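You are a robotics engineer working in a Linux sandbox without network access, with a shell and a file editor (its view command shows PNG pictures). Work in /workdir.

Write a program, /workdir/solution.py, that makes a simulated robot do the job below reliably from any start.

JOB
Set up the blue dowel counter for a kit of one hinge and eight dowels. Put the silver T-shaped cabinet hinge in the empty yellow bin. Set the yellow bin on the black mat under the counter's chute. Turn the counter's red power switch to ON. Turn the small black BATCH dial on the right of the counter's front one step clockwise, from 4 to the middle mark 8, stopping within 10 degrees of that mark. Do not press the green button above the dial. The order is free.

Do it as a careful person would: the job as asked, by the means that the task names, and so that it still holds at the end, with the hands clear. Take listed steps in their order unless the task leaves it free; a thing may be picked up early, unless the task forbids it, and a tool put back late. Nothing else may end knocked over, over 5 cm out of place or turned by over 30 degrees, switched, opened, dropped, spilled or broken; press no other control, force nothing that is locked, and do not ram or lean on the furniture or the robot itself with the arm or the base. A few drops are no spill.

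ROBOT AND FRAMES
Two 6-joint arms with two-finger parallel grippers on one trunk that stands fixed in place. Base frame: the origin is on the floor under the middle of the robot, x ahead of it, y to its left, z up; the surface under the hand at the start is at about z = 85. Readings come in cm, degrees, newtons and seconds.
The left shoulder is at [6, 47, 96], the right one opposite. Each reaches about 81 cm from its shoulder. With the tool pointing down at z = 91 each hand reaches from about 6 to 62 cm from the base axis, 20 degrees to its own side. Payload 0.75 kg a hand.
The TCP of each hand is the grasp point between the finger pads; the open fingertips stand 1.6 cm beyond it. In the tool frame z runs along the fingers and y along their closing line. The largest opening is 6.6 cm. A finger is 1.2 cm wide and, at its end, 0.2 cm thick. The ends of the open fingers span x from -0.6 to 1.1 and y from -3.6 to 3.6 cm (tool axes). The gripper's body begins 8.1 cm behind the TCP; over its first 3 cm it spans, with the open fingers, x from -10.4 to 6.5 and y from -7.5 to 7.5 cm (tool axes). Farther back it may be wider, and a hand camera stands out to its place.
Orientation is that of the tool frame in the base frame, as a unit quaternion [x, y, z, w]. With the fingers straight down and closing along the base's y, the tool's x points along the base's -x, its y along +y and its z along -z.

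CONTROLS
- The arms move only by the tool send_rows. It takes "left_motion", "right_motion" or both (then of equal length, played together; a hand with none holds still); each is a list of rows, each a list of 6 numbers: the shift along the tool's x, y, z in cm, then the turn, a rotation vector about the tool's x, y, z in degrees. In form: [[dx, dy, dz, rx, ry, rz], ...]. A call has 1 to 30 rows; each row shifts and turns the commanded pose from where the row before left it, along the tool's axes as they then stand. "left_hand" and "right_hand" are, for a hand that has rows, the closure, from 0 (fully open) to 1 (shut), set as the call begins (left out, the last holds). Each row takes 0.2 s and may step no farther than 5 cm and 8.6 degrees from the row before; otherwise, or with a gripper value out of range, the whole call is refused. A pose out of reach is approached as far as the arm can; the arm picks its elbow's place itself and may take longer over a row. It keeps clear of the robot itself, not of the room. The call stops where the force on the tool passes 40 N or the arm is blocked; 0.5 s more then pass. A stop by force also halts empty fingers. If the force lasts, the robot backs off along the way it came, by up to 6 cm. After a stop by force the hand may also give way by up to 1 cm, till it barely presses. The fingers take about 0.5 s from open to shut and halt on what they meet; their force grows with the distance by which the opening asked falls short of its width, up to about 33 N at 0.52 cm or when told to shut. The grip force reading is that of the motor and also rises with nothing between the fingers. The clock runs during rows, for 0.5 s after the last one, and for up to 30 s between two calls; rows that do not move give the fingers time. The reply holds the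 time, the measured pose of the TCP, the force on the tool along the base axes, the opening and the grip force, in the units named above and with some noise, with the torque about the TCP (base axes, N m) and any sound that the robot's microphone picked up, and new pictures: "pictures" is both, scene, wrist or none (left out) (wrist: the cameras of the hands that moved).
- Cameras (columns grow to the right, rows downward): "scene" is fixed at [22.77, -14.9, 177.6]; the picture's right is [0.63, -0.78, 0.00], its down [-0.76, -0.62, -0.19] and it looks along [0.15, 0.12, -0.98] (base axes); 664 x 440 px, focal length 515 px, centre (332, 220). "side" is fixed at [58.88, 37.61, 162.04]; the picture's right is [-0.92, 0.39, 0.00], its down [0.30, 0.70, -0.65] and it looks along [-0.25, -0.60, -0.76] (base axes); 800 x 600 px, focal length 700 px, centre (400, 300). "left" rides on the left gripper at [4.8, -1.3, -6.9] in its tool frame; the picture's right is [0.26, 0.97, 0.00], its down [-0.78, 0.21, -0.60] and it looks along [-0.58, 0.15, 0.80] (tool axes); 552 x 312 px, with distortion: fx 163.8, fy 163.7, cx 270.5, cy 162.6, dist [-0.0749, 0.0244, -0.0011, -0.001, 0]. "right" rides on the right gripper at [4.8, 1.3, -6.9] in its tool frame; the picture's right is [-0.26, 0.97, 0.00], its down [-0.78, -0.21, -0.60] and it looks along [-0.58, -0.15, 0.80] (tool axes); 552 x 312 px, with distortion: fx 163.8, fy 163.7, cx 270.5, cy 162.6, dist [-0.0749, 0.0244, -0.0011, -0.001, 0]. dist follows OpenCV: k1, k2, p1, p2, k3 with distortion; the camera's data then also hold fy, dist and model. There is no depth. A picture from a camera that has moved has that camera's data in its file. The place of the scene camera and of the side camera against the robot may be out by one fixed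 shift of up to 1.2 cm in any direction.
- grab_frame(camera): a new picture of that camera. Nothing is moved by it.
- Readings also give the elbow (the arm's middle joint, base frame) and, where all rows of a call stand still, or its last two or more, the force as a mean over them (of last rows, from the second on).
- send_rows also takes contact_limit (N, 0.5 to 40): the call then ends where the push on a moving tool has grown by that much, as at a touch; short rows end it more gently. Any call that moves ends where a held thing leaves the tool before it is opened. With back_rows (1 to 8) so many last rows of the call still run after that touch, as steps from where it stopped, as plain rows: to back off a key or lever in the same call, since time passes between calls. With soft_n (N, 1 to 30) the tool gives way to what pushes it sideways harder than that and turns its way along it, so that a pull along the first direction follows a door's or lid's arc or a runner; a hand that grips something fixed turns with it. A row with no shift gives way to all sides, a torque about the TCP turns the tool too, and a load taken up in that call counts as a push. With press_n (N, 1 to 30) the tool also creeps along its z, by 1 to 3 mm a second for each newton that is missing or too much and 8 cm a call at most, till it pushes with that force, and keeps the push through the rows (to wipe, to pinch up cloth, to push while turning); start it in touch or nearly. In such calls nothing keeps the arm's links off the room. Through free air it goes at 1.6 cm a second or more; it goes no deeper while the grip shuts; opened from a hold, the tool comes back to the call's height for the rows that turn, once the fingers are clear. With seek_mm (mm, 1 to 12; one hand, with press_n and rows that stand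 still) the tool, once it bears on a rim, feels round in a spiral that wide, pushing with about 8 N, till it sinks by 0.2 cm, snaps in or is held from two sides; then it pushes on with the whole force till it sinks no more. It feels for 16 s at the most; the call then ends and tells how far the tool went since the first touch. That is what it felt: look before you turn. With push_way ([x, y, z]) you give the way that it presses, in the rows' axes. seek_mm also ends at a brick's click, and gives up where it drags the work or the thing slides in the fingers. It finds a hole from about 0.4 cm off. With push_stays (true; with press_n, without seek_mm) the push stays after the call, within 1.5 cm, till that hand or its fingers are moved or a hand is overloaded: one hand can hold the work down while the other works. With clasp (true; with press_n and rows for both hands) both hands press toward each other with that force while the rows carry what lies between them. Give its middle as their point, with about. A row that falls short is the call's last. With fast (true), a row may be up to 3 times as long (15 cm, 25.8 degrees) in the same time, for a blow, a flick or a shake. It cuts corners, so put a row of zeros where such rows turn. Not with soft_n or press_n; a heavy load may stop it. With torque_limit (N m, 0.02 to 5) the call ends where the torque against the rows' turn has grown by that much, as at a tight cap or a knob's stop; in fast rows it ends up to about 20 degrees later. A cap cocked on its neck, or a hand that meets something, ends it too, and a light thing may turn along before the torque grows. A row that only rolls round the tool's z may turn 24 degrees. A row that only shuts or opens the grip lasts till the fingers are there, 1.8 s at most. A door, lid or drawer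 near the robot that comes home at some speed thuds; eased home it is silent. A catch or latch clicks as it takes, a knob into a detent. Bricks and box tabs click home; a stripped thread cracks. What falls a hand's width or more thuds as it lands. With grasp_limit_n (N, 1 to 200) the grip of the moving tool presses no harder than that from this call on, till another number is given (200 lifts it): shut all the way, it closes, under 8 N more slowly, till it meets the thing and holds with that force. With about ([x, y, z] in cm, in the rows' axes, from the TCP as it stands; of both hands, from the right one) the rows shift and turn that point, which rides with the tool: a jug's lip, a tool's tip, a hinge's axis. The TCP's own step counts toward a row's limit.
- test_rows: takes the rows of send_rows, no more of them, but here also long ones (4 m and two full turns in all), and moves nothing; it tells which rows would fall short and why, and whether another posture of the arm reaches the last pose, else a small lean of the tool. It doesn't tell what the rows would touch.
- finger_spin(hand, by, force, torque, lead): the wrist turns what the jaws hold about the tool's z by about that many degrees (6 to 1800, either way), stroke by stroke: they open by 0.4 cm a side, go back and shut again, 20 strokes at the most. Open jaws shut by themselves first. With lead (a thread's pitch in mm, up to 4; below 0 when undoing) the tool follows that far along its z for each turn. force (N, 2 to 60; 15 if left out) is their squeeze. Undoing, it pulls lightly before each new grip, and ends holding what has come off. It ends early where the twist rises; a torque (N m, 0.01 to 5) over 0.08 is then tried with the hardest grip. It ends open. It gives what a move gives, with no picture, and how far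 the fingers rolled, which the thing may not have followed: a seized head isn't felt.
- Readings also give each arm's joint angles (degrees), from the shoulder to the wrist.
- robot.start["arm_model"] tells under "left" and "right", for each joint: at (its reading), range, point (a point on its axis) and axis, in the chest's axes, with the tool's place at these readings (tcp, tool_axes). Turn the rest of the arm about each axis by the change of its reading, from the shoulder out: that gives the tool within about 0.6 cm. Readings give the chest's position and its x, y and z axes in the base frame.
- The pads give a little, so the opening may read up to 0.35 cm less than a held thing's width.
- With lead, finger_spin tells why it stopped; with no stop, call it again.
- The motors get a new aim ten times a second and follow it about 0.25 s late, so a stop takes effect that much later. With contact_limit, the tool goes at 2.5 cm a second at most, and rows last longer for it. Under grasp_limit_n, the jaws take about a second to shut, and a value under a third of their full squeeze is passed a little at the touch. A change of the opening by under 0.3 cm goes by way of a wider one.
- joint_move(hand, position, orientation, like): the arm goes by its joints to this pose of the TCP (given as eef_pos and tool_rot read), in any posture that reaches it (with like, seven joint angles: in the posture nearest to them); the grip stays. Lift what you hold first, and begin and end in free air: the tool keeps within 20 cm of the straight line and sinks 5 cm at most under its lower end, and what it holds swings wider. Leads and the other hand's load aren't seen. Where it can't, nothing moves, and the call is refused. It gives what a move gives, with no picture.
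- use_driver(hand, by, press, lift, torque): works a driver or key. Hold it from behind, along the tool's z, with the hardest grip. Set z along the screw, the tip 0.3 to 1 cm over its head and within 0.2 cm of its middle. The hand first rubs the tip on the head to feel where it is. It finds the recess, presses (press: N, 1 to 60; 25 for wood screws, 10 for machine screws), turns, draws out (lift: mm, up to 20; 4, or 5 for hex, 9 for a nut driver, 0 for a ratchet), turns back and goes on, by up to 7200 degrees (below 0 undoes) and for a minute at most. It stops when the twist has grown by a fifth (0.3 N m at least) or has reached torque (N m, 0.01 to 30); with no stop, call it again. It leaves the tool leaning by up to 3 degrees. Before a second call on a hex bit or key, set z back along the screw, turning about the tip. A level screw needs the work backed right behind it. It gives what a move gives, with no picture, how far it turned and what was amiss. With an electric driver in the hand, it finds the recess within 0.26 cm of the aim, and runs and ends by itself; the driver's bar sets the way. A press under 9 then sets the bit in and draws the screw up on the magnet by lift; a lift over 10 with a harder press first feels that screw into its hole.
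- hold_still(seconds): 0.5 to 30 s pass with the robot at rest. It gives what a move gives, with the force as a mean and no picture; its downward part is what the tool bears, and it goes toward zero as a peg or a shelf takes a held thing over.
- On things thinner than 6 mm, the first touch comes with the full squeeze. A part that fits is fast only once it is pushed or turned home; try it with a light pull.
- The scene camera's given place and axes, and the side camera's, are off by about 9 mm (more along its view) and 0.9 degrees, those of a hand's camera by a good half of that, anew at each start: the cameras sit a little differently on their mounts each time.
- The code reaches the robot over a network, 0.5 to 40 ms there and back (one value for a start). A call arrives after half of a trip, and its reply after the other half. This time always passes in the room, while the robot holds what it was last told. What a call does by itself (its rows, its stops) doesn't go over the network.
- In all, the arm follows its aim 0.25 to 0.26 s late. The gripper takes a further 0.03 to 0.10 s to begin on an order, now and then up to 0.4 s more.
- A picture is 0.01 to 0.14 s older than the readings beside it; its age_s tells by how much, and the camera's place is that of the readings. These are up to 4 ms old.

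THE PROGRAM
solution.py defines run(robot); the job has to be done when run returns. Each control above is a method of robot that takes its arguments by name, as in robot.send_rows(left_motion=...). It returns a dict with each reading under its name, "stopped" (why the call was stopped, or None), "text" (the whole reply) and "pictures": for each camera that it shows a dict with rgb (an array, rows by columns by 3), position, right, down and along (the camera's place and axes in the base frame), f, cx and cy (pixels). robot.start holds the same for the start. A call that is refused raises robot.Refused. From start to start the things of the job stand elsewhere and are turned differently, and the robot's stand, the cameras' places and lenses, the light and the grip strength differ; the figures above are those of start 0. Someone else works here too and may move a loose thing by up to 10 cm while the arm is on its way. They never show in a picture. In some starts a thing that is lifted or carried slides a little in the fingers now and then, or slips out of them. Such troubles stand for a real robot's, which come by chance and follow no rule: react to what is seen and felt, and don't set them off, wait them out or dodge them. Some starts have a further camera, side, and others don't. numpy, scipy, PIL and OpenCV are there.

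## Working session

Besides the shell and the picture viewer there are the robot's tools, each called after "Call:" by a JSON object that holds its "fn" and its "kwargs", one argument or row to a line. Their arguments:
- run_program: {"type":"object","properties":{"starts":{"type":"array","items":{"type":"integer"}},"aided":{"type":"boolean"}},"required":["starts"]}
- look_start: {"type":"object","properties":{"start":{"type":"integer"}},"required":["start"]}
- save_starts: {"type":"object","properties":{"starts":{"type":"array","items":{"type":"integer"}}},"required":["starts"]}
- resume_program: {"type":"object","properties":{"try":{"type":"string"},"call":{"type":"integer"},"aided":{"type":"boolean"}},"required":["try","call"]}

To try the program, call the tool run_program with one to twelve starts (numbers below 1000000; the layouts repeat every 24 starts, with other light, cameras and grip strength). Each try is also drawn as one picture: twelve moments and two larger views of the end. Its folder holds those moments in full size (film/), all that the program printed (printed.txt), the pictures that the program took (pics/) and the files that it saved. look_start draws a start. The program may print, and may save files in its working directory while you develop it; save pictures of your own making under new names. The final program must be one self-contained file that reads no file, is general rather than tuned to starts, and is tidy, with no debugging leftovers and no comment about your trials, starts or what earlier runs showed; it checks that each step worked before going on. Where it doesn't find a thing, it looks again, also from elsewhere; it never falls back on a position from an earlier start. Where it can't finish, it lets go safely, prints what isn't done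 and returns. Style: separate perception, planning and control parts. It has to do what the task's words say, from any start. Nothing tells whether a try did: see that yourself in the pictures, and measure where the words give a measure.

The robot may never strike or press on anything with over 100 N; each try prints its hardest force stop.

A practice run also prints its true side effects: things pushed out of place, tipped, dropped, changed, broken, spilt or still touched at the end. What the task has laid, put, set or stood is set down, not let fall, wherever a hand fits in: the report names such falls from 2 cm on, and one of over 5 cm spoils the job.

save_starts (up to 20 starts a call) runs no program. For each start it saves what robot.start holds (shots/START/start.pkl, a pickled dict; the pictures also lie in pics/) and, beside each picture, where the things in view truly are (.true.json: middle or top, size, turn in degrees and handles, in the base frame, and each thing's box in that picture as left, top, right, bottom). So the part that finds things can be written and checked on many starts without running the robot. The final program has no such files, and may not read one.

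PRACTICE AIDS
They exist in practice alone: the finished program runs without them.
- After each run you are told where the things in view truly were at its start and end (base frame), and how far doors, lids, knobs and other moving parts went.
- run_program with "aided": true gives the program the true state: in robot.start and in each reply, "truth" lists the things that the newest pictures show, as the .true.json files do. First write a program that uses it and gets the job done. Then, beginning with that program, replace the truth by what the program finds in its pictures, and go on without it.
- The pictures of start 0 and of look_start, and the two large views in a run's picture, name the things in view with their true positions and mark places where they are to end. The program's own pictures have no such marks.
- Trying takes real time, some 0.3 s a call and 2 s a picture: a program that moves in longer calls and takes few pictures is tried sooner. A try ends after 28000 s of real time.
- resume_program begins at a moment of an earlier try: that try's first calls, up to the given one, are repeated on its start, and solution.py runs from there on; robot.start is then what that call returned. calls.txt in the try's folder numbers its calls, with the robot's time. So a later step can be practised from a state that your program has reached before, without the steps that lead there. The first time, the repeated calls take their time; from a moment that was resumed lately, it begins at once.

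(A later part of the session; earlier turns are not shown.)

```bash
sed -n 600,1150p /workdir/solution.py
```

```text
        return [(view, image, *outline(view, place(BIN, pose), STATION + view.screens))
                for view, image in zip(views, images)]

    return fit_outline(sights, guess, guess, doubt, (12, 9, 6, 4, 2), 6)


def bin_cover(views, pose):
    """By how many square cm the pictures are more yellow than not where they should show the bin at this pose."""
    ticks = np.arange(-13, 13, 0.3)
    points = apply(pose @ frame(turn=(0, 0, 23)), list(itertools.product(ticks, ticks, [2.5])))
    cover = 0.0
    for view in views:
        rays, _ = view.rays(points)
        distance, tones = cast(view.eye, rays, place(BIN, pose))
        surface = view.eye + rays[tones == YELLOW] * distance[tones == YELLOW, None]
        surface = surface[view.sees(surface, COUNTER + view.screens)]
        cover += 0.3 ** 2 * sample(yellowness(view), view.project(surface)).sum()
    return cover


def find_bin(views, last):
    """The pose of the bin where it stands on the bench or the mat, or None. Where it was last is tried as well."""
    chart = top_view(views, yellowness, [1.0, 3.5], STATION)
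    pose, score = match_shape(chart, [BIN_BULK], 1.5, range(0, 180, 6), 0)
    guesses = [(1.0, at_rest(pose) @ frame(turn=(0, 0, yaw))) for yaw in (0, 90, 180, 270) if score > 0.3]
    if last is not None:
        guesses.append((1.01, at_rest(last)))
    fits = [(favour, fit_bin(views, guess, (1.5, 1.5, 0, 0, 0, 6))) for favour, guess in guesses]
    cover, pose = max(((favour * bin_cover(views, fit.pose), fit.pose) for favour, fit in fits
                       if fit.count > 25 and fit.support > 0.3), key=first, default=(0, None))
    return pose if cover > 50 else None


def metal_evidence(view):
    """Bare metal is less warm than wood and lighter than the mat."""
    warmth, mat = plain_warmth(view), MAT.skin(1.0)
    pixels = view.project(mat[view.sees(mat, STATION + view.screens)])
    greys = sample(view.grey, pixels)[sample(warmth, pixels) < WOOD / 2]
    dark = np.percentile(greys, 40) if len(greys) > 60 else 0.35 * np.median(view.grey)
    light = np.log((cv2.GaussianBlur(view.grey, (0, 0), 0.6) + 5) / (dark + 5))
    return np.clip(np.minimum((light - 0.27) / 0.12, (0.12 - warmth) / 0.04), -1, 1)


def chart_metal(views, bin_pose):
    """Map of where metal shows on the mat, on the bench and in the bin."""
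    screens = blind(COUNTER, 0.4)
    chart = top_view(views, metal_evidence, [np.clip(2.3 - 0.2 * MAT.distance(grid_points(0.4)), 1.1, 1.9)],
                     screens + ([] if bin_pose is None else [BIN_BULK.blind(0.3).placed(bin_pose)]))
    if bin_pose is not None:
        within = BIN_BULK.placed(bin_pose).distance(grid_points(bin_pose[2, 3] + 2.5)) < -0.3
        chart[within] = top_view(views, lambda view: -yellowness(view), [bin_pose[2, 3] + BIN_FLOOR + 1.1],
                                 screens + place(BIN_SIDES, bin_pose))[within]
    return chart


def find_hinge(chart, bin_pose, last):
    """The hinge's pose on a map of metal, or None. Where it was last, a part of it will do."""
    away = norm(GRID - (MAT.bounds[:2].mean(1) if last is None else last[:2, 3]))
    bias = 0.08 * (away < 1.5) * (last is not None) - 0.015 * np.clip(away - 20, 0, 12)
    bias -= 0.1 * np.maximum(BENCH.distance(grid_points(0.4)) - 3, 0)
    pose, score = match_shape(chart, HINGE, 1.0, range(0, 360, 8), bias)
    return at_rest(pose, HINGE_MIDDLE, bin_pose) if score > 0.45 else None


def hinge_is_gone(chart, pose):
    """Whether the place of the hinge is seen to be empty, rather than hidden."""
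    spine = apply(pose, np.linspace((-3, 0, 0), (7, 0, 0), 40))
    return look_up(chart, spine, 0).mean() < -0.35


def find_clutter(views, known):
    """Map of the distance to whatever else lies on the bench."""
    def bare(view):
        return np.clip((plain_warmth(view) - WOOD / 2) / 0.04, -1, 1)

    chart = top_view(views, bare, [0.5], blind(COUNTER + [MAT] + known, 1.0))
    taken = ndimage.binary_opening((chart < -0.3) & (GRID[..., 0] > BENCH.bounds[0, 0]), iterations=2)
    return ndimage.distance_transform_edt(~taken) * CELL if taken.any() else np.full(taken.shape, 99.0)


def read_knob(view, knob):
    """The angle of the white pointer on a knob's front, or None if it doesn't stand out."""
    angles = np.arange(-100, 100.1, 0.5)

    def line(offset, first, last):
        return np.linspace((-KNOB_DEPTH, offset, first), (-KNOB_DEPTH, offset, last), 8)

    lines = np.array([line(0, 0.8, 1.4), line(-0.29, 0.7, 1.4), line(0.29, 0.7, 1.4), line(0, -1.3, 0.4)])
    points = np.array([apply(frame((0, knob.y, KNOB_HEIGHT), (angle, 0, 0)), lines) for angle in angles])
    pointer, left, right, blade = sample(view.rgb[..., 1], view.project(points)).mean(-1).T
    ridge = ndimage.gaussian_filter1d(pointer - (left + right) / 2, 4)
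    best = (ridge - np.abs(left - right) / 2).argmax()
    best = np.where(np.abs(angles - angles[best]) <= 5, ridge, -np.inf).argmax()
    plain = pointer[best] > 1.25 * max(left[best], right[best], blade[best]) + 5
    return angles[best] if plain and view.shows(view.project(points[best])).all() else None


class Calibration:
    """Kalman filter for where an arm's tool truly is at given joint readings.

    Its state is the base's shift and yaw, an offset for each joint, and a small rest that only holds nearby.
    """

    DOUBT = np.array([1.5, 1.5, 0.4, 0.7] + [1.5, 0.8, 1.0, 4.0, 3.0, 4.0] + [0.2] * 3 + [0.5] * 3)

    def __init__(self, chain, base):
        self.chain, self.base = chain, base
        self.state = np.zeros(16)
        self.covariance = np.diag(self.DOUBT ** 2)
        self.sightings = []

    @property
    def ready(self):
        return len(self.sightings) >= 2

    def parts(self, state):
        base = frame(state[:3], (0, 0, state[3])) @ self.base
        return base, state[4:10], frame(state[10:13], state[13:])

    def tool(self, q, nudge=0):
        base, offsets, rest = self.parts(self.state + nudge)
        return base @ self.chain.tool(q + offsets) @ rest

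    def skeleton(self, q):
        """Shoulder, elbow and wrist."""
        base, offsets, _ = self.parts(self.state)
        return apply(base, self.chain.links(q + offsets)[0][1:4])

    def joints(self, tool, bend):
        base, offsets, rest = self.parts(self.state)
        q = self.chain.solve(inverse(base) @ tool @ inverse(rest), bend)
        return None if q is None else q - offsets

    def learn(self, q, mount, camera, covariance):
        """Take in a measured pose of the hand camera, unless it is implausible."""
        def miss(pose):
            change = inverse(self.tool(q) @ mount) @ pose
            return np.r_[change[:3, 3], turn_of(change)]

        distance, angle = separation(self.sightings[-1], camera) if self.sightings else (0, 0)
        kept = np.r_[np.ones(10), np.full(6, np.exp(-distance / 20 - angle / 60))]
        self.state = self.state * kept
        self.covariance = self.covariance * np.outer(kept, kept) + np.diag((1 - kept ** 2) * self.DOUBT ** 2)
        slopes = np.column_stack([100 * miss(self.tool(q, nudge) @ mount) for nudge in 0.01 * np.eye(16)])
        weight = np.linalg.inv(slopes @ self.covariance @ slopes.T + covariance)
        surprise = miss(camera)
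        if surprise @ weight @ surprise > 45:
            return False
        gain = self.covariance @ slopes.T @ weight
        self.state = self.state + gain @ surprise
        self.covariance = self.covariance - gain @ slopes @ self.covariance
        self.sightings.append(camera)
        return True


# ------------------------------------------------------------------ planning

DOWN = frame(turn=(0, 180, 0))
PARKED = np.array([-20.0, -30.0, 100.0, 0.0, 95.0, 0.0])
GROUND = [Box((-200, 200), (-200, 200), (-50, 0)), MAT]
# The arms stay high over the machines to either side of the work place.
NEIGHBOURS = [Box((-24, 60), (56, 150), (0, 12)), Box((-24, 60), (-150, -44), (0, 18))]

EASY_ENOUGH, HOPELESS = 9.0, 50.0

# A grasp has the tool's pose, opening and squeeze at the pick, and its pose in the frame of the thing once it holds.
Grasp = namedtuple("Grasp", "cost tool gap squeeze hold")
Transfer = namedtuple("Transfer", "cost arm cargo grasp route", defaults=(np.inf, None, None, None, None))
Turn = namedtuple("Turn", "cost arm bend lean", defaults=(np.inf, None, None, None))


class Room:
    """What the hand and its load have to keep clear of. Mishaps are tool poses at which a try went wrong."""

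    def __init__(self, boxes, clutter, mishaps):
        self.boxes = [BODY, HOPPER, CHUTE, BUTTON] + NEIGHBOURS + boxes
        self.clutter, self.mishaps = clutter, mishaps

    def misgiving(self, tool):
        return sum(2.5 * np.exp(-np.sum(np.divide(separation(tool, mishap), (4, 20)) ** 2)) for mishap in self.mishaps)

    def clearance(self, points, extra=()):
        low, high = points.min(0), points.max(0)
        nearest = 8.0
        boxes = self.boxes + list(extra)
        extents = np.array([box.extent for box in boxes])
        apart = norm(np.maximum(np.maximum(extents[:, 0] - high, low - extents[:, 1]), 0))
        for index in apart.argsort():
            if apart[index] <= max(nearest, 0):
                nearest = min(nearest, boxes[index].distance(points).min())
        if self.clutter is not None and low[2] < 8:
            beside = look_up(self.clutter, points, 99)
            nearest = min(nearest, np.hypot(beside, np.maximum(points[:, 2] - 3.5, 0)).min() + 0.55)
        return nearest


def crowding(clearance, least, ample):
    return np.inf if clearance < least else max(0, ample / max(clearance, 0.25) - 1) ** 2


class Arm:
    """An arm as the planner knows it."""

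    def __init__(self, side, chain, base):
        self.side, self.chain = side, chain
        self.calibration = Calibration(chain, base)
        self.skin = np.vstack([box.skin(1.5) for box in hand_boxes(side)])
        self.fingers = np.vstack([box.skin(1.5) for box in finger_boxes(0.02)])

    def finger_points(self, tool, gap):
        return apply(tool, self.fingers + np.sign(self.fingers) * [0, gap / 2, 0])

    def body_clearance(self, q, tool, room, extra=()):
        _, elbow, wrist = self.calibration.skeleton(q)
        forearm = np.linspace(wrist, elbow, 12)
        return min(room.clearance(apply(tool, self.skin), GROUND + list(extra)),
                   min(box.distance(forearm).min() for box in (BODY, HOPPER, CHUTE)) - 4.5)

    def strain(self, q):
        """The cost of a posture near a limit, or so stretched that the joints' friction reads as a great force."""
        slack = -1 if q is None else self.chain.slack(q)
        if slack < 0:
            return np.inf
        return (max(0, 22 - slack) / 10) ** 2 + (max(0, 52 + self.chain.crook - q[2]) / 13) ** 2

    def pose_cost(self, tool, gap, room, bend=1, extra=()):
        """How awkward or tight a tool pose is; infinite if it can't be had."""
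        q = self.calibration.joints(tool, bend)
        cost = self.strain(q)
        if cost < np.inf:
            cost += crowding(self.body_clearance(q, tool, room, extra), 0.25, 3.5)
        if cost < np.inf:
            cost += crowding(room.clearance(self.finger_points(tool, gap), extra), 0.3, 1.3) + room.misgiving(tool)
        return cost

    def track(self, tools, bend):
        """Joint angles along a row of tool poses, or None if the arm can't follow it."""
        path = []
        for tool in tools:
            q = self.calibration.joints(tool, bend)
            if q is None or self.chain.slack(q) < -3 or (path and np.abs(q - path[-1]).max() > 60):
                return None
            path.append(q)
        return path

    def sweep(self, start, end, step, swing):
        """Joint angles on the straight way after start, so close that the tool moves no more than this."""
        rough = [self.chain.tool(q) for q in np.linspace(start, end, 9)]
        count = 8 * max(max(np.divide(separation(a, b), (step, swing))) for a, b in zip(rough, rough[1:]))
        count = max(count, np.abs(end - start).max() / (1.5 * swing))
        return list(np.linspace(start, end, int(count) + 2)[1:])


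def backed_off(tool, distance):
    return tool @ frame((0, 0, -distance))


def through(poses, step, swing):
    return [pose for a, b in zip(poses, poses[1:]) for pose in between(a, b, step, swing)]


def drawn_back(arm, q):
    """A posture with the hand higher and farther from the counter, if the arm has one."""
    tool = arm.calibration.tool(q)
    home = arm.calibration.skeleton(q)[0] - tool[:3, 3]
    for shift in (5 * home / norm(home) + (-6, 0, 6), (-3, 0, 6), 3 * home / norm(home) + (0, 0, 4)):
        back = arm.calibration.joints(shifted(tool, shift), q[4])
        if arm.strain(back) < np.inf and np.abs(back - q).max() < 60:
            return back
    return q


def plan_retreat(arm, q, gap, distance, room):
    """Where to draw the opened fingers, keeping them in their own plane."""
    tool, options = arm.calibration.tool(q), []
    for angle, length in itertools.product(range(-75, 76, 15), (distance, 0.6 * distance, 0.2 * distance)):
        way = between(tool, tool @ frame(about_y(angle) @ (0, 0, -length)), 1.5, 10)
        path = arm.track(way, q[4])
        if path and way[-1][2, 3] > tool[2, 3] - 1:
            free = np.array([arm.body_clearance(*place_on_way, room) for place_on_way in zip(path, way)])
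            free[-1] = min(free[-1], 2 * room.clearance(arm.finger_points(way[-1], gap)))
            options.append(((angle / 20) ** 2 + 2 * (distance - length) + 3 * (np.maximum(1.5 - free, 0) ** 2).sum(),
                            way[-1]))
    return min(options, key=first, default=(0, tool))[1]


def plan_travel(arm, start, end, room):
    """Postures to pass on a roomy way between two postures, with an empty hand."""
    def tucked(q):
        return np.r_[q[0], PARKED[1:3], q[3:]]

    def leg_cost(a, b):
        cost = 1.0
        for q in arm.sweep(a, b, 4, 12):
            tool = arm.calibration.tool(q)
            free = min(arm.body_clearance(q, tool, room), room.clearance(arm.finger_points(tool, FULL_GAP), GROUND))
            cost += 1 + max(0, 6 - free) ** 3
        return cost

    stops = [start, drawn_back(arm, start), tucked(start), tucked(end), drawn_back(arm, end), end]
    ways = [(0.0, [])]
    for stop in stops[1:]:
        ways.append(min(((cost + leg_cost(last, stop), way + [stop]) for (cost, way), last in zip(ways, stops)),
                        key=first))
    return ways[-1][1]


def plan_viewpoints(arm, target, room):
    """Postures from which the hand camera sees a point: the best first, each well apart from the others."""
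    options = []
    for azimuth, tilt, distance, roll in itertools.product(range(-80, 81, 20), (20, 35, 50), (22, 30), (0, -60, 60)):
        tool = backed_off(frame(target, (0, 0, azimuth)) @ frame(turn=(0, 180 - tilt, 0)), distance)
        tool = tool @ frame(turn=(0, 0, roll))
        q = arm.calibration.joints(tool, 1)
        if arm.strain(q) > 1 or cast(tool[:3, 3], tool[None, :3, 2], COUNTER)[0][0] < distance - 1:
            continue
        if min(arm.body_clearance(q, tool, room), room.clearance(arm.finger_points(tool, FULL_GAP))) > 6.5:
            options.append((arm.strain(q) + (azimuth / 50) ** 2 + distance / 8 + abs(tilt - 40) / 30 + abs(roll) / 200,
                            tool, q))
    chosen = []
    for _, tool, q in sorted(options, key=first):
        if all(separation(tool, other)[1] > 50 for other, _ in chosen):
            chosen.append((tool, q))
    return [q for _, q in chosen]


def pinch(point, flip, pitch, roll=0):
    """Tool pose with the fingertips at a point and the jaws across x; pitch leans it along x, roll sideways."""
    return frame(point, (roll, 0, 0)) @ frame(turn=(0, pitch, 0)) @ frame(turn=(0, 0, flip)) @ DOWN @ frame(-TIPS)


def hinge_grasps(spots, skews, pitches, rolls, width=3.8, squeeze=FIRM):
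    """Pinches with the fingertips down on the ground. As they shut, skewed jaws turn the hinge into line."""
    grasps = []
    for (cost, spot), skew, flip, pitch, roll in itertools.product(spots, skews, (0, 180), pitches, rolls):
        gap = width + abs(skew) / 22
        height = 0.35 + 0.4 * abs(np.sin(np.radians(pitch))) + (gap / 2 - 0.7) * abs(np.sin(np.radians(roll)))
        grasps.append(Grasp(cost + (skew / 22) ** 2 + (pitch / 45) ** 2 + (roll / 14) ** 2,
                            spot @ frame(turn=(0, 0, skew)) @ pinch((0, 0, height), flip, pitch, roll), gap, squeeze,
                            spot @ pinch((0, 0, 0.35), flip, pitch)))
    return grasps


def bin_grasps():
    grasps = []
    for wall, along, flip, pitch in itertools.product((-6.9, 6.9), (0, -1.5, 1.5, -3, 3), (0, 180), range(-55, 56, 5)):
        hold = pinch((along, wall, 2.2), flip, pitch)
        grasps.append(Grasp((pitch / 50) ** 2 + (along / 1.7) ** 2, hold, 4.2, FIRM, hold))
    return grasps


class HingeCargo:
    """The hinge is held across its arm, near its centre of weight.

    The makeshift grasps, askew or by a wing of its plate, only serve to fetch it out of a tight place.
    """

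    name, shape, middle, period = "the hinge", HINGE, HINGE_MIDDLE, 360
    skin = np.vstack([box.skin(1.0) for box in HINGE])
    release_gap, held_gaps = 3.3, (0.9, 3.6)
    stand_off, sink = 4.5, 0.65

    on_arm = [(((x - 1.8) / 1.5) ** 2, frame((x, 0, 0))) for x in (1.6, 0.2, -1.2)]
    on_tail = [(8 - x / 2, frame((x, 0, 0))) for x in (1.2, -0.3, -1.6)]
    on_wing = [(5.5 * abs(y), frame((5.7, y, 0), (0, 0, 90))) for y in (-2.3, -1.9, 1.9, 2.3)]
    leans = [sign * pitch for sign in (-1, 1) for pitch in (22, 31, 37, 40, 43, 46, 49, 52)]
    grasps = hinge_grasps(on_arm, [0], range(-56, 57, 7), range(-24, 25, 6))
    makeshifts = (hinge_grasps(on_tail, (-34, -23, -12, 12, 23, 34), leans, (-12, 0, 12))
                  + hinge_grasps(on_wing, range(-30, 31, 10), leans, [0], 5.2, GENTLE))

    @staticmethod
    def laid(cost, middle):
        """Ways to lay it down around a middle: flat, or rolled so little that it settles by itself."""
        return [(cost + (roll / 14) ** 2, middle @ frame((0, 0, 0.02 * abs(roll)), (roll, 0, 0)) @ frame(-HINGE_MIDDLE))
                for roll in (0, -16, 16)]

    @classmethod
    def goals(cls, bin_pose):
        """In the middle of the bin, and rather along it than across."""
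        return [goal for yaw in range(0, 360, 20)
                for goal in cls.laid(np.sin(np.radians(yaw)) ** 2, bin_pose @ frame((0, 0, BIN_FLOOR), (0, 0, yaw)))]

    @classmethod
    def halts(cls, pose):
        """Groups of open places on and beside the mat to lay it down for a new grip."""
        for spots in ([(0, 4)], [(0.5, -1), (1, -5)], [(1, 16), (1.5, 22), (2, -16)]):
            yield [goal for (cost, y), yaw in itertools.product(spots, yaw_of(pose) + np.arange(-90, 91, 30))
                   for goal in cls.laid(cost + abs(wrapped(yaw, 180)) / 40, at_rest(frame((-18, y, 0), (0, 0, yaw))))]

    @staticmethod
    def routes(start, goal, tool):
        """Back along the fingers, out from under the chute, then just over the ground or over the bin's wall."""
        exits = [(0, 0, 1), (-4, 0, 1), (-4, 0, 0), (-8, 0, 0.5), (-8, 0, 0), (-4, -3, 0.5), (-4, 3, 0.5),
                 (-9, -3, 0), (-9, 3, 0)]
        for top, (back, aside, rise), share in itertools.product((2.4, goal[2, 3] + 6.2), exits, (0.15, 0.5)):
            up = shifted(start, (*-tool[:2, 2], np.clip(top - start[2, 3], 0, 1)))
            over = shifted(goal, (0, 0, top - goal[2, 3]))
            out = shifted(up, (back, aside, rise * (top - up[2, 3])))
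            midway = shifted(out @ frame(turn=share * turn_of(inverse(out) @ over)), share * (over - out)[:3, 3])
            midway[[0, 2], 3] = min(midway[0, 3], out[0, 3]), top
            yield [start, up, out, midway, over, goal]


class BinCargo:
    """The bin is held near the middle of a long wall."""

    name, shape, middle, period = "the bin", BIN_SIDES, np.zeros(3), 180
    skin = BIN_BULK.skin(2.0)
    release_gap, held_gaps = 2.4, (0.08, 0.9)
    stand_off, sink = 7.0, 0.0
    grasps, makeshifts = bin_grasps(), []

    @staticmethod
    def goals(_):
        return [(cost, BIN_PLACE @ frame(turn=(0, 0, yaw + half)))
                for cost, yaw in ((0, 0), (2, -6), (2, 6), (6, 90)) for half in (0, 180)]

    @staticmethod
    def halts(_):
        """Groups of places beside the mat to set it down for a new grip, or out of the hand's way."""
        for y in (20, 32, 26):
            yield [((y - 19) / 6 + abs(yaw) / 30, frame((x, y, 0), (0, 0, yaw + half)))
                   for x in (-11, -15) for yaw in range(-50, 51, 25) for half in (0, 180)]

    @staticmethod
    def routes(start, goal, _):
        """So high that its drooping far side clears the mat, and away from the counter while it turns."""
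        top = MAT.bounds[2, 1] + 3.7
        up, over = (shifted(pose, (0, 0, top - pose[2, 3])) for pose in (start, goal))
        yield [start, up, over, goal]
        for front, share in itertools.product((-13.5, -16, -19), (0, 0.4)):
            out = shifted(up, (front - up[0, 3], share * (over[1, 3] - up[1, 3]), 0))
            yield [start, up, out, shifted(over, (min(0, front - over[0, 3]), 0, 0)), over, goal]


def nearest_twin(cargo, pose, like):
    """Of the poses in which a symmetric thing takes up the same room, the one that is turned most like another."""
    turn = yaw_of(like) - yaw_of(pose)
    return pose @ frame(turn=(0, 0, turn - wrapped(turn, cargo.period)))


def has_moved(cargo, before, now, leeway):
    distance, angle = separation(before, nearest_twin(cargo, now, before))
    return distance > leeway or angle > 8 * leeway


class Layout(namedtuple("Layout", "bin hinge clutter mishaps", defaults=(None, None, None, ()))):
    """Where the loose things were last; None for one that hasn't been found yet."""

    def pose(self, cargo):
        return self.bin if cargo is BinCargo else self.hinge

    @property
    def stowed(self):
        return self.bin is not None and self.hinge is not None and holds_hinge(self.bin, self.hinge)

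    def change(self, cargo, pose):
        """The least motion that takes a thing to this pose."""
        return nearest_twin(cargo, pose, self.pose(cargo)) @ inverse(self.pose(cargo))

    def after(self, plan):
        """The layout once a transfer is made. A hinge in the bin goes along with it."""
        if plan.cargo is HingeCargo:
            return self._replace(hinge=at_rest(plan.route[-1], HINGE_MIDDLE, self.bin))
        hinge = plan.route[-1] @ inverse(plan.route[0]) @ self.hinge if self.stowed else self.hinge
        return self._replace(bin=plan.route[-1], hinge=hinge)

    def room(self, moved=None, knobs=KNOB_SPACES):
        riders = [moved, HingeCargo] if moved is BinCargo and self.stowed else [moved]
        loose = [box for cargo in (BinCargo, HingeCargo) if cargo not in riders and self.pose(cargo) is not None
                 for box in place(cargo.shape, self.pose(cargo))]
        return Room(loose + list(knobs), self.clutter, self.mishaps)


def route_cost(arm, cargo, hold, route, room, limit):
    """How tight, long and near the bench's edge a route is; infinite if it is blocked or dearer than the limit."""
    least = min(0.5, room.clearance(apply(route[0], cargo.skin)) - 0.2)
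    for poses in (route[1:-1], through(route, 2.0, 8)):
        costs = []
        for pose in poses:
            brink = max(0, BENCH.bounds[0, 0] + 5 - apply(pose, cargo.middle)[0]) ** 2 / 2
            costs.append(brink + crowding(room.clearance(apply(pose, cargo.skin)), least, 1.6)
                         + arm.pose_cost(pose @ hold, np.mean(cargo.held_gaps) - 0.3, room))
            if 0.6 * costs[-1] >= limit:
                return np.inf
    if arm.track([pose @ hold for pose in [route[0]] + poses], 1) is None:
        return np.inf
    return 0.6 * max(costs) + np.mean(costs) + 0.03 * len(poses)


def rank_goals(arm, cargo, hold, goals, room):
    """The goals at which the hand can let go of a thing held like this, each with its cost."""
    ranked = []
    for cost, goal in goals:
        cost += arm.pose_cost(goal @ hold, cargo.release_gap, room)
        if cost < np.inf and room.clearance(apply(goal, cargo.skin)) > 0.6:
            cost += 0.3 * arm.pose_cost(backed_off(goal @ hold, cargo.stand_off), cargo.release_gap, room)
            ranked.append((cost, goal))
    return ranked


def plan_carry(arm, cargo, grasp, ranked_goals, room, limit=np.inf):
    """The best goal and way there for a thing held by this grasp, as (cost, route); no route if over the limit."""
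    start, best = grasp.tool @ inverse(grasp.hold), None
    ends = [(cost + separation(start, goal)[1] / 80, goal) for cost, goal in ranked_goals]
    for cost, goal in sorted(ends, key=first)[:4]:
        for route in cargo.routes(start, goal, grasp.tool):
            if cost + 1.2 < limit:
                total = cost + route_cost(arm, cargo, grasp.hold, route, room, limit - cost - 0.5)
                if total < limit:
                    limit, best = total, route
    return limit, best


def rank_picks(arms, cargo, grasps, layout):
    """The arms and grasps that can take a thing from where it is, the best first."""
    pose, room = layout.pose(cargo), layout.room(cargo)
    near = place(cargo.shape, pose)
    picks = []
    for arm, grasp in itertools.product(arms, [grasp._replace(tool=pose @ grasp.tool) for grasp in grasps]):
        cost = grasp.cost + arm.pose_cost(grasp.tool, grasp.gap, room, extra=near)
        if cost < np.inf:
            cost += 0.5 * arm.pose_cost(backed_off(grasp.tool, cargo.stand_off), grasp.gap, room)
        if cost < np.inf:
            picks.append((cost, arm, grasp))
    return sorted(picks, key=first)


def plan_transfer(picks, cargo, goals, layout, limit):
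    """The best pick and route that take a thing to one of the goals; its cost is infinite if none is in the limit."""
    best, room, tried, ranked = Transfer(), layout.room(cargo), 0, {}
    for cost, arm, grasp in picks:
        if cost + 1.2 > limit or tried > (60 if best.arm is None else 25):
            break
        key = arm, grasp.hold.tobytes()
        if key not in ranked:
            ranked[key] = rank_goals(arm, cargo, grasp.hold, goals, room)
        tried += any(cost + end + 1.2 < limit for end, _ in ranked[key])
        rest, route = plan_carry(arm, cargo, grasp, ranked[key], room, limit - cost)
        if route:
            limit = cost + rest
            best = Transfer(limit, arm, cargo, grasp, route)
    return best


def plan_halts(arms, cargo, layout, limit):
    """Transfers that put a thing somewhere else for the time being."""
    pose, picks = layout.pose(cargo), rank_picks(arms, cargo, cargo.grasps + cargo.makeshifts, layout)
    for halts in cargo.halts(pose):
        halts = [(cost, halt) for cost, halt in halts if has_moved(cargo, pose, at_rest(halt, cargo.middle), 2.5)]
        yield plan_transfer(picks, cargo, halts, layout, limit)
```

```bash
sed -n 1150,1729p /workdir/solution.py
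```

```text
        yield plan_transfer(picks, cargo, halts, layout, limit)


def plan_move(arms, cargo, layout, limit=np.inf, shunted=()):
    """A transfer of a thing to its goal or, where that is tight or out of reach, one that makes this easier."""
    best = plan_transfer(rank_picks(arms, cargo, cargo.grasps, layout), cargo, cargo.goals(layout.bin), layout, limit)
    enough = EASY_ENOUGH
    for thing in dict.fromkeys((cargo, BinCargo)):
        if thing in shunted or min(best.cost, limit) <= enough:
            continue
        for stage in plan_halts(arms, thing, layout, min(best.cost, limit) - 4):
            spare = min(best.cost, limit) - stage.cost - 1 if stage.route else 0
            if spare > 3:
                onward = plan_move(arms, cargo, layout.after(stage), spare, (*shunted, thing)).cost
                onward = min(onward, HOPELESS) if thing is cargo else onward
                best = min(best, stage._replace(cost=stage.cost + 1 + onward), key=first)
            enough += 2
            if best.cost <= enough:
                break
    return best


def reroute(plan, tool, goals, layout):
    """A transfer with the same hold that sets out from another tool pose."""
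    room, grasp = layout.room(plan.cargo), plan.grasp._replace(tool=tool)
    ranked = rank_goals(plan.arm, plan.cargo, grasp.hold, goals, room)
    cost, route = plan_carry(plan.arm, plan.cargo, grasp, ranked, room)
    return plan._replace(cost=cost + plan.arm.pose_cost(tool, grasp.gap, room), grasp=grasp, route=route)


def adapt(plan, planned, layout):
    """A transfer made for one layout, fitted to a newer one; its cost is infinite if it needs planning anew."""
    cargo, goal = plan.cargo, plan.route[-1]
    if any(has_moved(thing, planned.pose(thing), layout.pose(thing), 1.5) for thing in (cargo, BinCargo)):
        return Transfer()
    if cargo is HingeCargo and holds_hinge(planned.bin, goal):
        goal = planned.change(BinCargo, layout.bin) @ goal
    return reroute(plan, planned.change(cargo, layout.pose(cargo)) @ plan.grasp.tool, [(0, goal)], layout)


def knob_grip(knob, lean, angle, distance=0):
    """Tool pose that takes a knob's blade at this angle, or that far before it. The lean keeps it off the chute."""
    middle = (1.0 - KNOB_DEPTH, knob.y, KNOB_HEIGHT)
    return backed_off(frame(middle, lean) @ frame(turn=(angle, 0, 0)) @ frame(turn=(0, 90, 0)), 1.1 + distance)


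def plan_turn(arms, knob, layout):
    """The arm, wrist bend and lean with which a knob can be turned through its marks."""
    room, options = layout.room(knobs=()), [Turn()]
    angles = np.linspace(knob.rest, knob.wanted + 5, 7)
    for arm, bend, down, inward in itertools.product(arms, (-1, 1), (0, 6, 12), (0, 4, 8)):
        lean = (0, down, -inward * np.sign(knob.y))
        tools = [knob_grip(knob, lean, angle) for angle in angles]
        way = [knob_grip(knob, lean, angles[0], 11)] + tools + [knob_grip(knob, lean, angles[-1], 11)]
        if arm.track(way, bend):
            cost = max(arm.pose_cost(tool, KNOB_OPEN_GAP, room, bend) for tool in way)
            options.append(Turn(cost + (norm(lean) / 9) ** 2, arm, bend, lean))
    return min(options, key=first)


# ------------------------------------------------------------------- control

class Setback(Exception):
    """A step went wrong in a way that a new look and a new try may mend."""


class Link:
    """The robot and its newest readings."""

    def __init__(self, robot):
        self.robot, self.readings = robot, robot.start

    def call(self, control, **arguments):
        try:
            return getattr(self.robot, control)(**arguments)
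        except self.robot.Refused as refusal:
            raise Setback(f"{control} was refused: {refusal}") from None

    def move(self, control, **arguments):
        """Make a move. Gives why it ended early, or None."""
        self.readings = self.call(control, **arguments)
        return self.readings["stopped"] or ("out of reach" if "out of reach" in self.readings["text"] else None)

    def picture(self, camera):
        return View(self.call("grab_frame", camera=camera)["pictures"][camera])


class Hand(Arm):
    """Drives an arm. Its joints are soft, so each is aimed beyond its goal by its sag and its friction."""

    SAG = np.array([0, 0.22, 0.14, 0.3, 0.3, 0])
    FRICTION = np.array([0.22, 0.5, 0.42, 0.32, 0.2, 0.4])
    FRICTION_PER_LOAD = np.array([0, 0.09, 0, 0, 0, 0])

    def __init__(self, link, side):
        start = link.readings
        super().__init__(side, Chain(start["arm_model"][side], start["chest position"]), np.eye(4))
        self.link = link
        self.aim = frame(self.read("eef_pos"), Rotation.from_quat(self.read("tool_rot")).as_rotvec(degrees=True))
        self.mount = inverse(self.aim) @ link.picture(side).given
        self.heading, self.trim, self.friction = np.zeros(6), np.zeros(6), self.FRICTION

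    def read(self, name):
        return self.link.readings[f"{self.side}_{name}"]

    @property
    def q(self):
        return np.array(self.read("joint angles"))[Chain.MOVING]

    @property
    def tool(self):
        return self.calibration.tool(self.q)

    @property
    def gap(self):
        return self.read("finger_gap")

    def led(self, q):
        torque = self.chain.burden(q)
        friction = self.friction + self.FRICTION_PER_LOAD * np.abs(torque)
        return q - self.SAG * torque + friction * self.heading + self.trim

    def head_for(self, q, origin):
        """Note which way each joint moves from the origin; gives the origin for the next step."""
        moves = np.abs(q - origin) > 0.07
        self.heading = np.where(moves, np.sign(q - origin), self.heading)
        return np.where(moves, q, origin)

    def send(self, aims, **options):
        for index in range(0, len(aims), 30):
            poses = [self.aim] + aims[index:index + 30]
            steps = [inverse(a) @ b for a, b in zip(poses, poses[1:])]
            rows = [[*map(float, step[:3, 3]), *map(float, turn_of(step))] for step in steps]
            self.arrive(poses[-1], self.link.move("send_rows", **{f"{self.side}_motion": rows}, **options))

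    def arrive(self, aim, stopped):
        """Keep track of the commanded pose. After a stop it is the one that holds the arm where it is."""
        self.aim = aim
        if stopped:
            self.heading = np.zeros(6)
            self.aim = self.chain.tool(self.led(self.q))
            raise Setback(f"the {self.side} arm stopped: {stopped}")

    def learn_miss(self, goal):
        miss = np.clip(goal - self.q, -1, 1)
        self.trim = np.clip(self.trim + 0.55 * miss, -2.5, 2.5)
        self.friction = np.clip(self.friction + 0.15 * miss * self.heading, 0, 2.5 * self.FRICTION)

    def follow(self, path, free=True):
        """Pass through a row of postures. In free air, what is missed at the end corrects later aims."""
        origin, aims = self.q, [self.aim]
        for q in path:
            origin = self.head_for(q, origin)
            aims += between(aims[-1], self.chain.tool(self.led(q)), 4.5, 8)
        self.send(aims[1:] + aims[-1:])
        if free:
            self.learn_miss(path[-1])

    def leap(self, q):
        """Go to a nearby posture by the joints, which also takes the wrist through straight."""
        self.head_for(q, self.q)
        aim = self.chain.tool(self.led(q))
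        try:
            stopped = self.link.move("joint_move", hand=self.side, position=aim[:3, 3].tolist(),
                                     orientation=Rotation.from_matrix(aim[:3, :3]).as_quat().tolist(),
                                     like=np.insert(q, 2, 0).tolist())
        except Setback:
            self.follow(self.sweep(self.q, q, 3, 6))
        else:
            self.arrive(aim, stopped)
        if np.abs(self.q - q).max() > 12:
            raise Setback(f"the {self.side} arm didn't take the planned posture")

    def swing(self, *postures):
        for posture in postures:
            for q in self.sweep(self.q, posture, 20, 40):
                if abs(q[4]) > 5:
                    self.leap(q)
        self.learn_miss(postures[-1])

    def travel(self, posture, room):
        self.swing(*plan_travel(self, self.q, posture, room))

    def glide(self, tools, speed=8.0, free=True):
        """Move the tool in straight lines through these poses, at about this many cm a second."""
        path = self.track(through([self.tool] + tools, speed / 5, speed / 1.5), self.q[4])
        if path is None:
            raise Setback(f"the {self.side} arm can't follow the planned way")
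        self.follow(path, free)

    def settle(self, tool):
        for _ in range(4):
            distance, angle = separation(self.tool, tool)
            if distance < 0.25 and angle < 1.5:
                return
            self.glide([tool], 4)
        if separation(self.tool, tool)[0] > 0.8:
            raise Setback(f"the {self.side} hand didn't get to its place")

    def posture(self, tool, bend=1):
        q = self.calibration.joints(tool, bend)
        if q is None or self.chain.slack(q) < -3:
            raise Setback(f"the {self.side} arm doesn't reach the planned place")
        return q

    def grip(self, gap, squeeze=FIRM):
        closure = float(np.clip(1 - gap / FULL_GAP, 0, 1))
        self.send([self.aim] * 2, grasp_limit_n=squeeze, **{f"{self.side}_hand": closure})

    def holds(self, cargo):
        return cargo.held_gaps[0] < self.gap < cargo.held_gaps[1] and self.read("grip_force") > 4

    def check_hold(self, cargo):
        if not self.holds(cargo):
            raise Setback(f"{cargo.name} isn't in the fingers")

    def hover(self, cargo, tool):
        near = backed_off(tool, cargo.stand_off - 2.5)
        self.glide([backed_off(tool, cargo.stand_off), near], 5)
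        self.settle(near)

    def touch_down(self, tool, depth):
        """Feel for the ground a little below a pose, then take the push off. Gives how far over the pose that is."""
        self.glide([tool, shifted(tool, (0, 0, -depth))], 2, free=False)
        height = self.tool[2, 3] - tool[2, 3]
        self.glide([shifted(tool, (0, 0, height + 0.1))], 2, free=False)
        return height

    def pick(self, cargo, grasp):
        self.glide([backed_off(grasp.tool, 0.6)], 3)
        if self.touch_down(grasp.tool, cargo.sink) > 0.9:
            raise Setback(f"the fingers don't get down beside {cargo.name}")
        self.grip(0, grasp.squeeze)
        self.check_hold(cargo)

    def carry(self, plan, poses):
        tools = [pose @ plan.grasp.hold for pose in poses]
        self.glide(tools, 6)
        self.settle(tools[-1])
        self.check_hold(plan.cargo)

    def lower(self, plan, pose):
        """Bring a held thing gently down until it bears on the ground."""
        tool = pose @ plan.grasp.hold
        self.glide([shifted(tool, (0, 0, 1))], 4, free=False)
        self.touch_down(tool, 0.3)

    def put_back(self, plan):
        way = through(plan.route[1:], 1.0, 5)[::-1] + [plan.route[1]]
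        here = np.argmin([separation(pose @ plan.grasp.hold, self.tool)[0] for pose in way])
        self.carry(plan, way[here:])
        self.lower(plan, plan.route[0])

    def let_go(self, cargo, room):
        gap = max(cargo.release_gap, self.gap + 1.2 * self.holds(cargo))
        self.grip(gap)
        self.glide([plan_retreat(self, self.q, gap, cargo.stand_off, room)], 5)

    def twist(self, grip_at, start, end):
        """Take a knob's blade at one angle and turn it to another. Tells whether the fingers felt it get there."""
        self.grip(KNOB_OPEN_GAP)
        try:
            for distance, speed in ((2.5, 4), (0, 3)):
                self.glide([grip_at(start, distance)], speed)
                self.settle(grip_at(start, distance))
            self.grip(0)
            self.glide([grip_at(end)], 6, free=False)
            return KNOB_HELD_GAPS[0] < self.gap < KNOB_HELD_GAPS[1] and separation(self.tool, grip_at(end))[1] < 5
        finally:
            self.grip(KNOB_OPEN_GAP)
            self.glide([backed_off(self.tool, 5)], 4)

    def parts(self):
        """Blocks around the arm, for what it hides from the other cameras."""
        shoulder, elbow, wrist = self.calibration.skeleton(self.q)
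        hand = place(hand_boxes(self.side) + finger_boxes(self.gap), self.tool)
        return blind(hand, 1.0) + [limb_box(shoulder, elbow, 5), limb_box(elbow, wrist, 5)]

    def find_mount(self):
        """Learn how the hand camera sits, from the open fingers before several backgrounds."""
        self.grip(FULL_GAP)
        views = []
        for waist, pitch in ((-20, 70), (-20, 31), (10, 60)):
            self.swing(np.r_[waist, PARKED[1:4], pitch, 0])
            views.append(self.link.picture(self.side))
        fit = fit_mount(views, self.mount, self.gap)
        if fit.support > 0.4:
            self.mount = fit.pose

    def look(self, screens=()):
        """A view from the hand camera. Where it shows the counter well, the arm's calibration learns from it."""
        view = self.link.picture(self.side)

        def seat():
            view.pose = self.tool @ self.mount
            view.screens = blind(place(finger_boxes(self.gap), self.tool), 0.1)

        seat()
        view.screens += list(screens)
        fit = register(view, (1.5, 1.5, 1.5, 4, 4, 4), 3 if self.calibration.ready else 14)
        if fit.support > 0.6 and fit.count >= 25:
            doubt = 9 * fit.covariance + np.diag([0.08] * 3 + [0.25] * 3) ** 2
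            self.calibration.learn(self.q, self.mount, view.pose, doubt)
        seat()
        return view


# ----------------------------------------------------------------------- job

LOOKOUT = np.r_[50.0, PARKED[1:]]
SEARCH_SPOTS = [(-9, 0, 4), (-12, 24, 2), (-12, -18, 2), (0, 34, 2)]

Step = namedtuple("Step", "task is_done act tries")


class Watch:
    """Keeps the layout up to date from the cameras. Seen are the things whose places it can vouch for."""

    def __init__(self, link, hands):
        self.link, self.hands = link, hands
        self.cameras, self.layout, self.seen = {}, Layout(), set()

    def arm_parts(self):
        return [box for hand in self.hands for box in hand.parts()]

    def place_cameras(self):
        """Register the fixed cameras that agree on where the counter is. Gives the base's pose, or None."""
        bases = []
        for name in sorted(set(self.link.robot.start["pictures"]) - {"left", "right"}):
            view = self.link.picture(name)
            base = find_counter(view, self.arm_parts(), 0.8)
            if base is not None and (not bases or separation(base, bases[0])[0] < 5):
                self.cameras[name] = view.pose
                bases.append(base)
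        if not bases:
            return None
        return frame(np.mean(bases, 0)[:3, 3], (0, 0, np.mean([yaw_of(base) for base in bases])))

    def fixed_views(self):
        views = [self.link.picture(name) for name in self.cameras]
        for view, pose in zip(views, self.cameras.values()):
            view.pose, view.screens = pose, self.arm_parts()
        return views

    def things(self):
        shapes = [([BIN_BULK], self.layout.bin), (HINGE, self.layout.hinge)]
        return [box for shape, pose in shapes if pose is not None for box in place(shape, pose)]

    def hand_view(self, hand):
        return hand.look(blind(self.things(), 0.6))

    def note_bin(self, views):
        pose = find_bin(views, self.layout.bin)
        if pose is None:
            self.seen.discard(BinCargo)
            return
        if self.layout.stowed:
            self.layout = self.layout._replace(hinge=self.layout.change(BinCargo, pose) @ self.layout.hinge)
        self.layout = self.layout._replace(bin=pose)
        self.seen.add(BinCargo)

    def note_hinge(self, views):
        chart = chart_metal(views, self.layout.bin)
        pose = find_hinge(chart, self.layout.bin, self.layout.hinge)
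        if pose is not None:
            self.layout = self.layout._replace(hinge=pose)
            self.seen.add(HingeCargo)
        elif HingeCargo in self.seen and hinge_is_gone(chart, self.layout.hinge):
            self.seen.remove(HingeCargo)

    def note_mishap(self, tool):
        self.layout = self.layout._replace(mishaps=(*self.layout.mishaps, tool))

    def survey(self):
        """Look afresh with the fixed cameras, while no hand is in their way."""
        views, self.seen = self.fixed_views(), set()
        self.note_bin(views)
        self.note_hinge(views)
        self.layout = self.layout._replace(clutter=find_clutter(views, self.things()))

    def glance(self, hand):
        """Look with the fixed cameras and with that of a hand."""
        views = self.fixed_views() + [self.hand_view(hand)]
        self.note_bin(views)
        self.note_hinge(views)


class Job:
    """Works through the steps, looking before each try at what is still to do."""

    def __init__(self, robot):
        self.link = Link(robot)
        self.hands = [Hand(self.link, side) for side in ("left", "right")]
        self.watch = Watch(self.link, self.hands)
        self.base, self.set_knobs, self.tries = None, [], Counter()
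        self.steps = [
            Step("turn the batch dial to 8", lambda: DIAL in self.set_knobs, partial(self.turn, DIAL), 3),
            Step("put the hinge in the bin", self.hinge_is_stowed, partial(self.move, HingeCargo), 10),
            Step("set the bin on the mat", self.bin_is_placed, partial(self.move, BinCargo), 8),
            Step("turn the power switch on", lambda: SWITCH in self.set_knobs, partial(self.turn, SWITCH), 3)]

    @property
    def layout(self):
        return self.watch.layout

    def hinge_is_stowed(self):
        return HingeCargo in self.watch.seen and self.layout.stowed

    def bin_is_placed(self):
        return BinCargo in self.watch.seen and stands_in_place(self.layout.bin)

    def find_station(self):
        """Take the arms out of the cameras' way and find the counter, if need be with a hand's camera."""
        for hand in self.hands:
            hand.swing(np.r_[hand.q[0], PARKED[1:]], PARKED)
        base = self.watch.place_cameras()
        for hand in self.hands:
            if base is None:
                hand.swing(LOOKOUT)
                fingers = blind(place(finger_boxes(hand.gap), hand.tool), 0.3)
                base = find_counter(self.link.picture(hand.side), fingers, 6)
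                hand.swing(PARKED)
        if base is None:
            raise Setback("the counter isn't seen")
        self.base = base
        for hand in self.hands:
            hand.calibration = Calibration(hand.chain, base)

    def park(self, but=None):
        for hand in self.hands:
            if hand is not but and np.abs(hand.q - PARKED).max() > 5:
                hand.travel(PARKED, self.layout.room())

    def calibrate(self, hand):
        """Learn where a hand truly is, from its camera's views of the counter."""
        self.park()
        hand.find_mount()
        hand.calibration = Calibration(hand.chain, self.base)
        for q in plan_viewpoints(hand, SEARCH_SPOTS[0], self.layout.room()):
            hand.travel(q, self.layout.room())
            self.watch.hand_view(hand)
            if hand.calibration.ready:
                return

    def look_round(self):
        """Find the bin and the hinge; what the fixed cameras don't show is sought with the hands' cameras."""
        self.watch.survey()
        for spot in SEARCH_SPOTS:
            for hand in sorted(self.hands, key=lambda hand: not hand.calibration.ready):
                for q in plan_viewpoints(hand, spot, self.layout.room())[:2] if len(self.watch.seen) < 2 else []:
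                    if not hand.calibration.ready:
                        self.calibrate(hand)
                    if hand.calibration.ready and len(self.watch.seen) < 2:
                        self.park(but=hand)
                        hand.travel(q, self.layout.room())
                        self.watch.glance(hand)

    def prepare(self, planner, thing):
        """A plan for a calibrated hand, with the other hand out of the way."""
        hands = list(self.hands)
        while True:
            plan = planner(hands, thing, self.layout)
            if plan.cost == np.inf:
                raise Setback(f"no hand can get at {thing.name}")
            if plan.arm.calibration.ready:
                self.park(but=plan.arm)
                return plan
            self.calibrate(plan.arm)
            if not plan.arm.calibration.ready:
                hands.remove(plan.arm)

    def approach(self, plan):
        """Bring the hand before its grasp, looking on the way. Gives the plan as it fits what is seen from there."""
        hand, cargo = plan.arm, plan.cargo
        hand.grip(plan.grasp.gap)
        for aloof in (True, False):
            q, planned = hand.posture(backed_off(plan.grasp.tool, cargo.stand_off)), self.layout
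            hand.travel(drawn_back(hand, q) if aloof else q, self.layout.room())
            self.watch.glance(hand)
            plan = adapt(plan, planned, self.layout)
            if plan.cost == np.inf:
                break
        return plan

    def move(self, cargo):
        for _ in range(3):
            if not {cargo, BinCargo} <= self.watch.seen:
                break
            plan = self.approach(self.prepare(plan_move, cargo))
            if plan.cost < np.inf and plan.cargo in self.watch.seen:
                return self.transfer(plan)
        raise Setback(f"{cargo.name} or its goal isn't seen where the hand can get at it")

    def transfer(self, plan):
        hand, cargo, planned = plan.arm, plan.cargo, self.layout
        try:
            hand.hover(cargo, plan.grasp.tool)
            self.watch.glance(hand)
            if cargo not in self.watch.seen or has_moved(cargo, planned.pose(cargo), self.layout.pose(cargo), 1.5):
                raise Setback(f"{cargo.name} isn't where it was")
            hand.pick(cargo, plan.grasp)
            self.deliver(plan)
        except Setback:
            self.watch.note_mishap(hand.tool)
            if hand.holds(cargo):
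                hand.put_back(plan)
            raise
        finally:
            hand.let_go(cargo, self.layout.room(cargo))

    def deliver(self, plan):
        """Carry the held thing over its goal and set it down; the hinge follows a bin that has been moved."""
        hand = plan.arm
        for _ in range(3):
            hand.carry(plan, plan.route[1:-1])
            planned = self.layout
            if plan.cargo is HingeCargo:
                self.watch.note_bin(self.watch.fixed_views() + [self.watch.hand_view(hand)])
            if not has_moved(BinCargo, planned.bin, self.layout.bin, 0.8):
                hand.lower(plan, plan.route[-1])
                self.watch.layout = self.layout.after(plan)
                return
            goals = plan.cargo.goals(self.layout.bin) if planned.after(plan).stowed else [(0, plan.route[-1])]
            plan = reroute(plan, hand.tool, goals, self.layout)
            if plan.route is None:
                break
        raise Setback("the bin isn't where the hinge can be taken")

    def read_pointer(self, hand, knob, grip_at, roll):
        hand.grip(FULL_GAP)
        for distance in (5, 3.5, 7):
            hand.glide([grip_at(roll, distance)], 5)
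            angle = read_knob(self.watch.hand_view(hand), knob)
            if angle is not None:
                return angle
        return None

    def turn(self, knob):
        """Turn a knob till its pointer is seen at the mark or, where the pointer can't be made out, felt there."""
        _, hand, bend, lean = self.prepare(plan_turn, knob)
        grip_at = partial(knob_grip, knob, lean)
        hand.grip(FULL_GAP)
        hand.travel(hand.posture(grip_at(knob.rest, 11), bend), self.layout.room())
        self.watch.hand_view(hand)
        angle = self.read_pointer(hand, knob, grip_at, knob.rest)
        is_set = angle is not None and abs(angle - knob.wanted) <= knob.tolerance
        if not is_set:
            felt = hand.twist(grip_at, knob.rest if angle is None else angle, knob.wanted)
            angle = self.read_pointer(hand, knob, grip_at, knob.wanted)
            is_set = felt if angle is None else abs(angle - knob.wanted) <= knob.tolerance
        hand.glide([backed_off(hand.tool, 6)])
        if not is_set:
            raise Setback(f"{knob.name} isn't at its mark")
        self.set_knobs.append(knob)

    def advance(self):
        """Clear the hands, look, and try the first step that is still open. Tells whether one was."""
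        if self.base is None:
            self.find_station()
        self.park()
        self.look_round()
        for step in self.steps:
            if not step.is_done() and self.tries[step.task] < step.tries:
                self.tries[step.task] += 1
                step.act()
                return True
        self.park()
        return False


def run(robot):
    job = Job(robot)
    for _ in range(sum(step.tries for step in job.steps) + 6):
        try:
            if not job.advance():
                break
        except Setback as setback:
            print(f"Setback: {setback}.")
    for step in job.steps:
        print("Done:" if step.is_done() else "Not done:", step.task)
```

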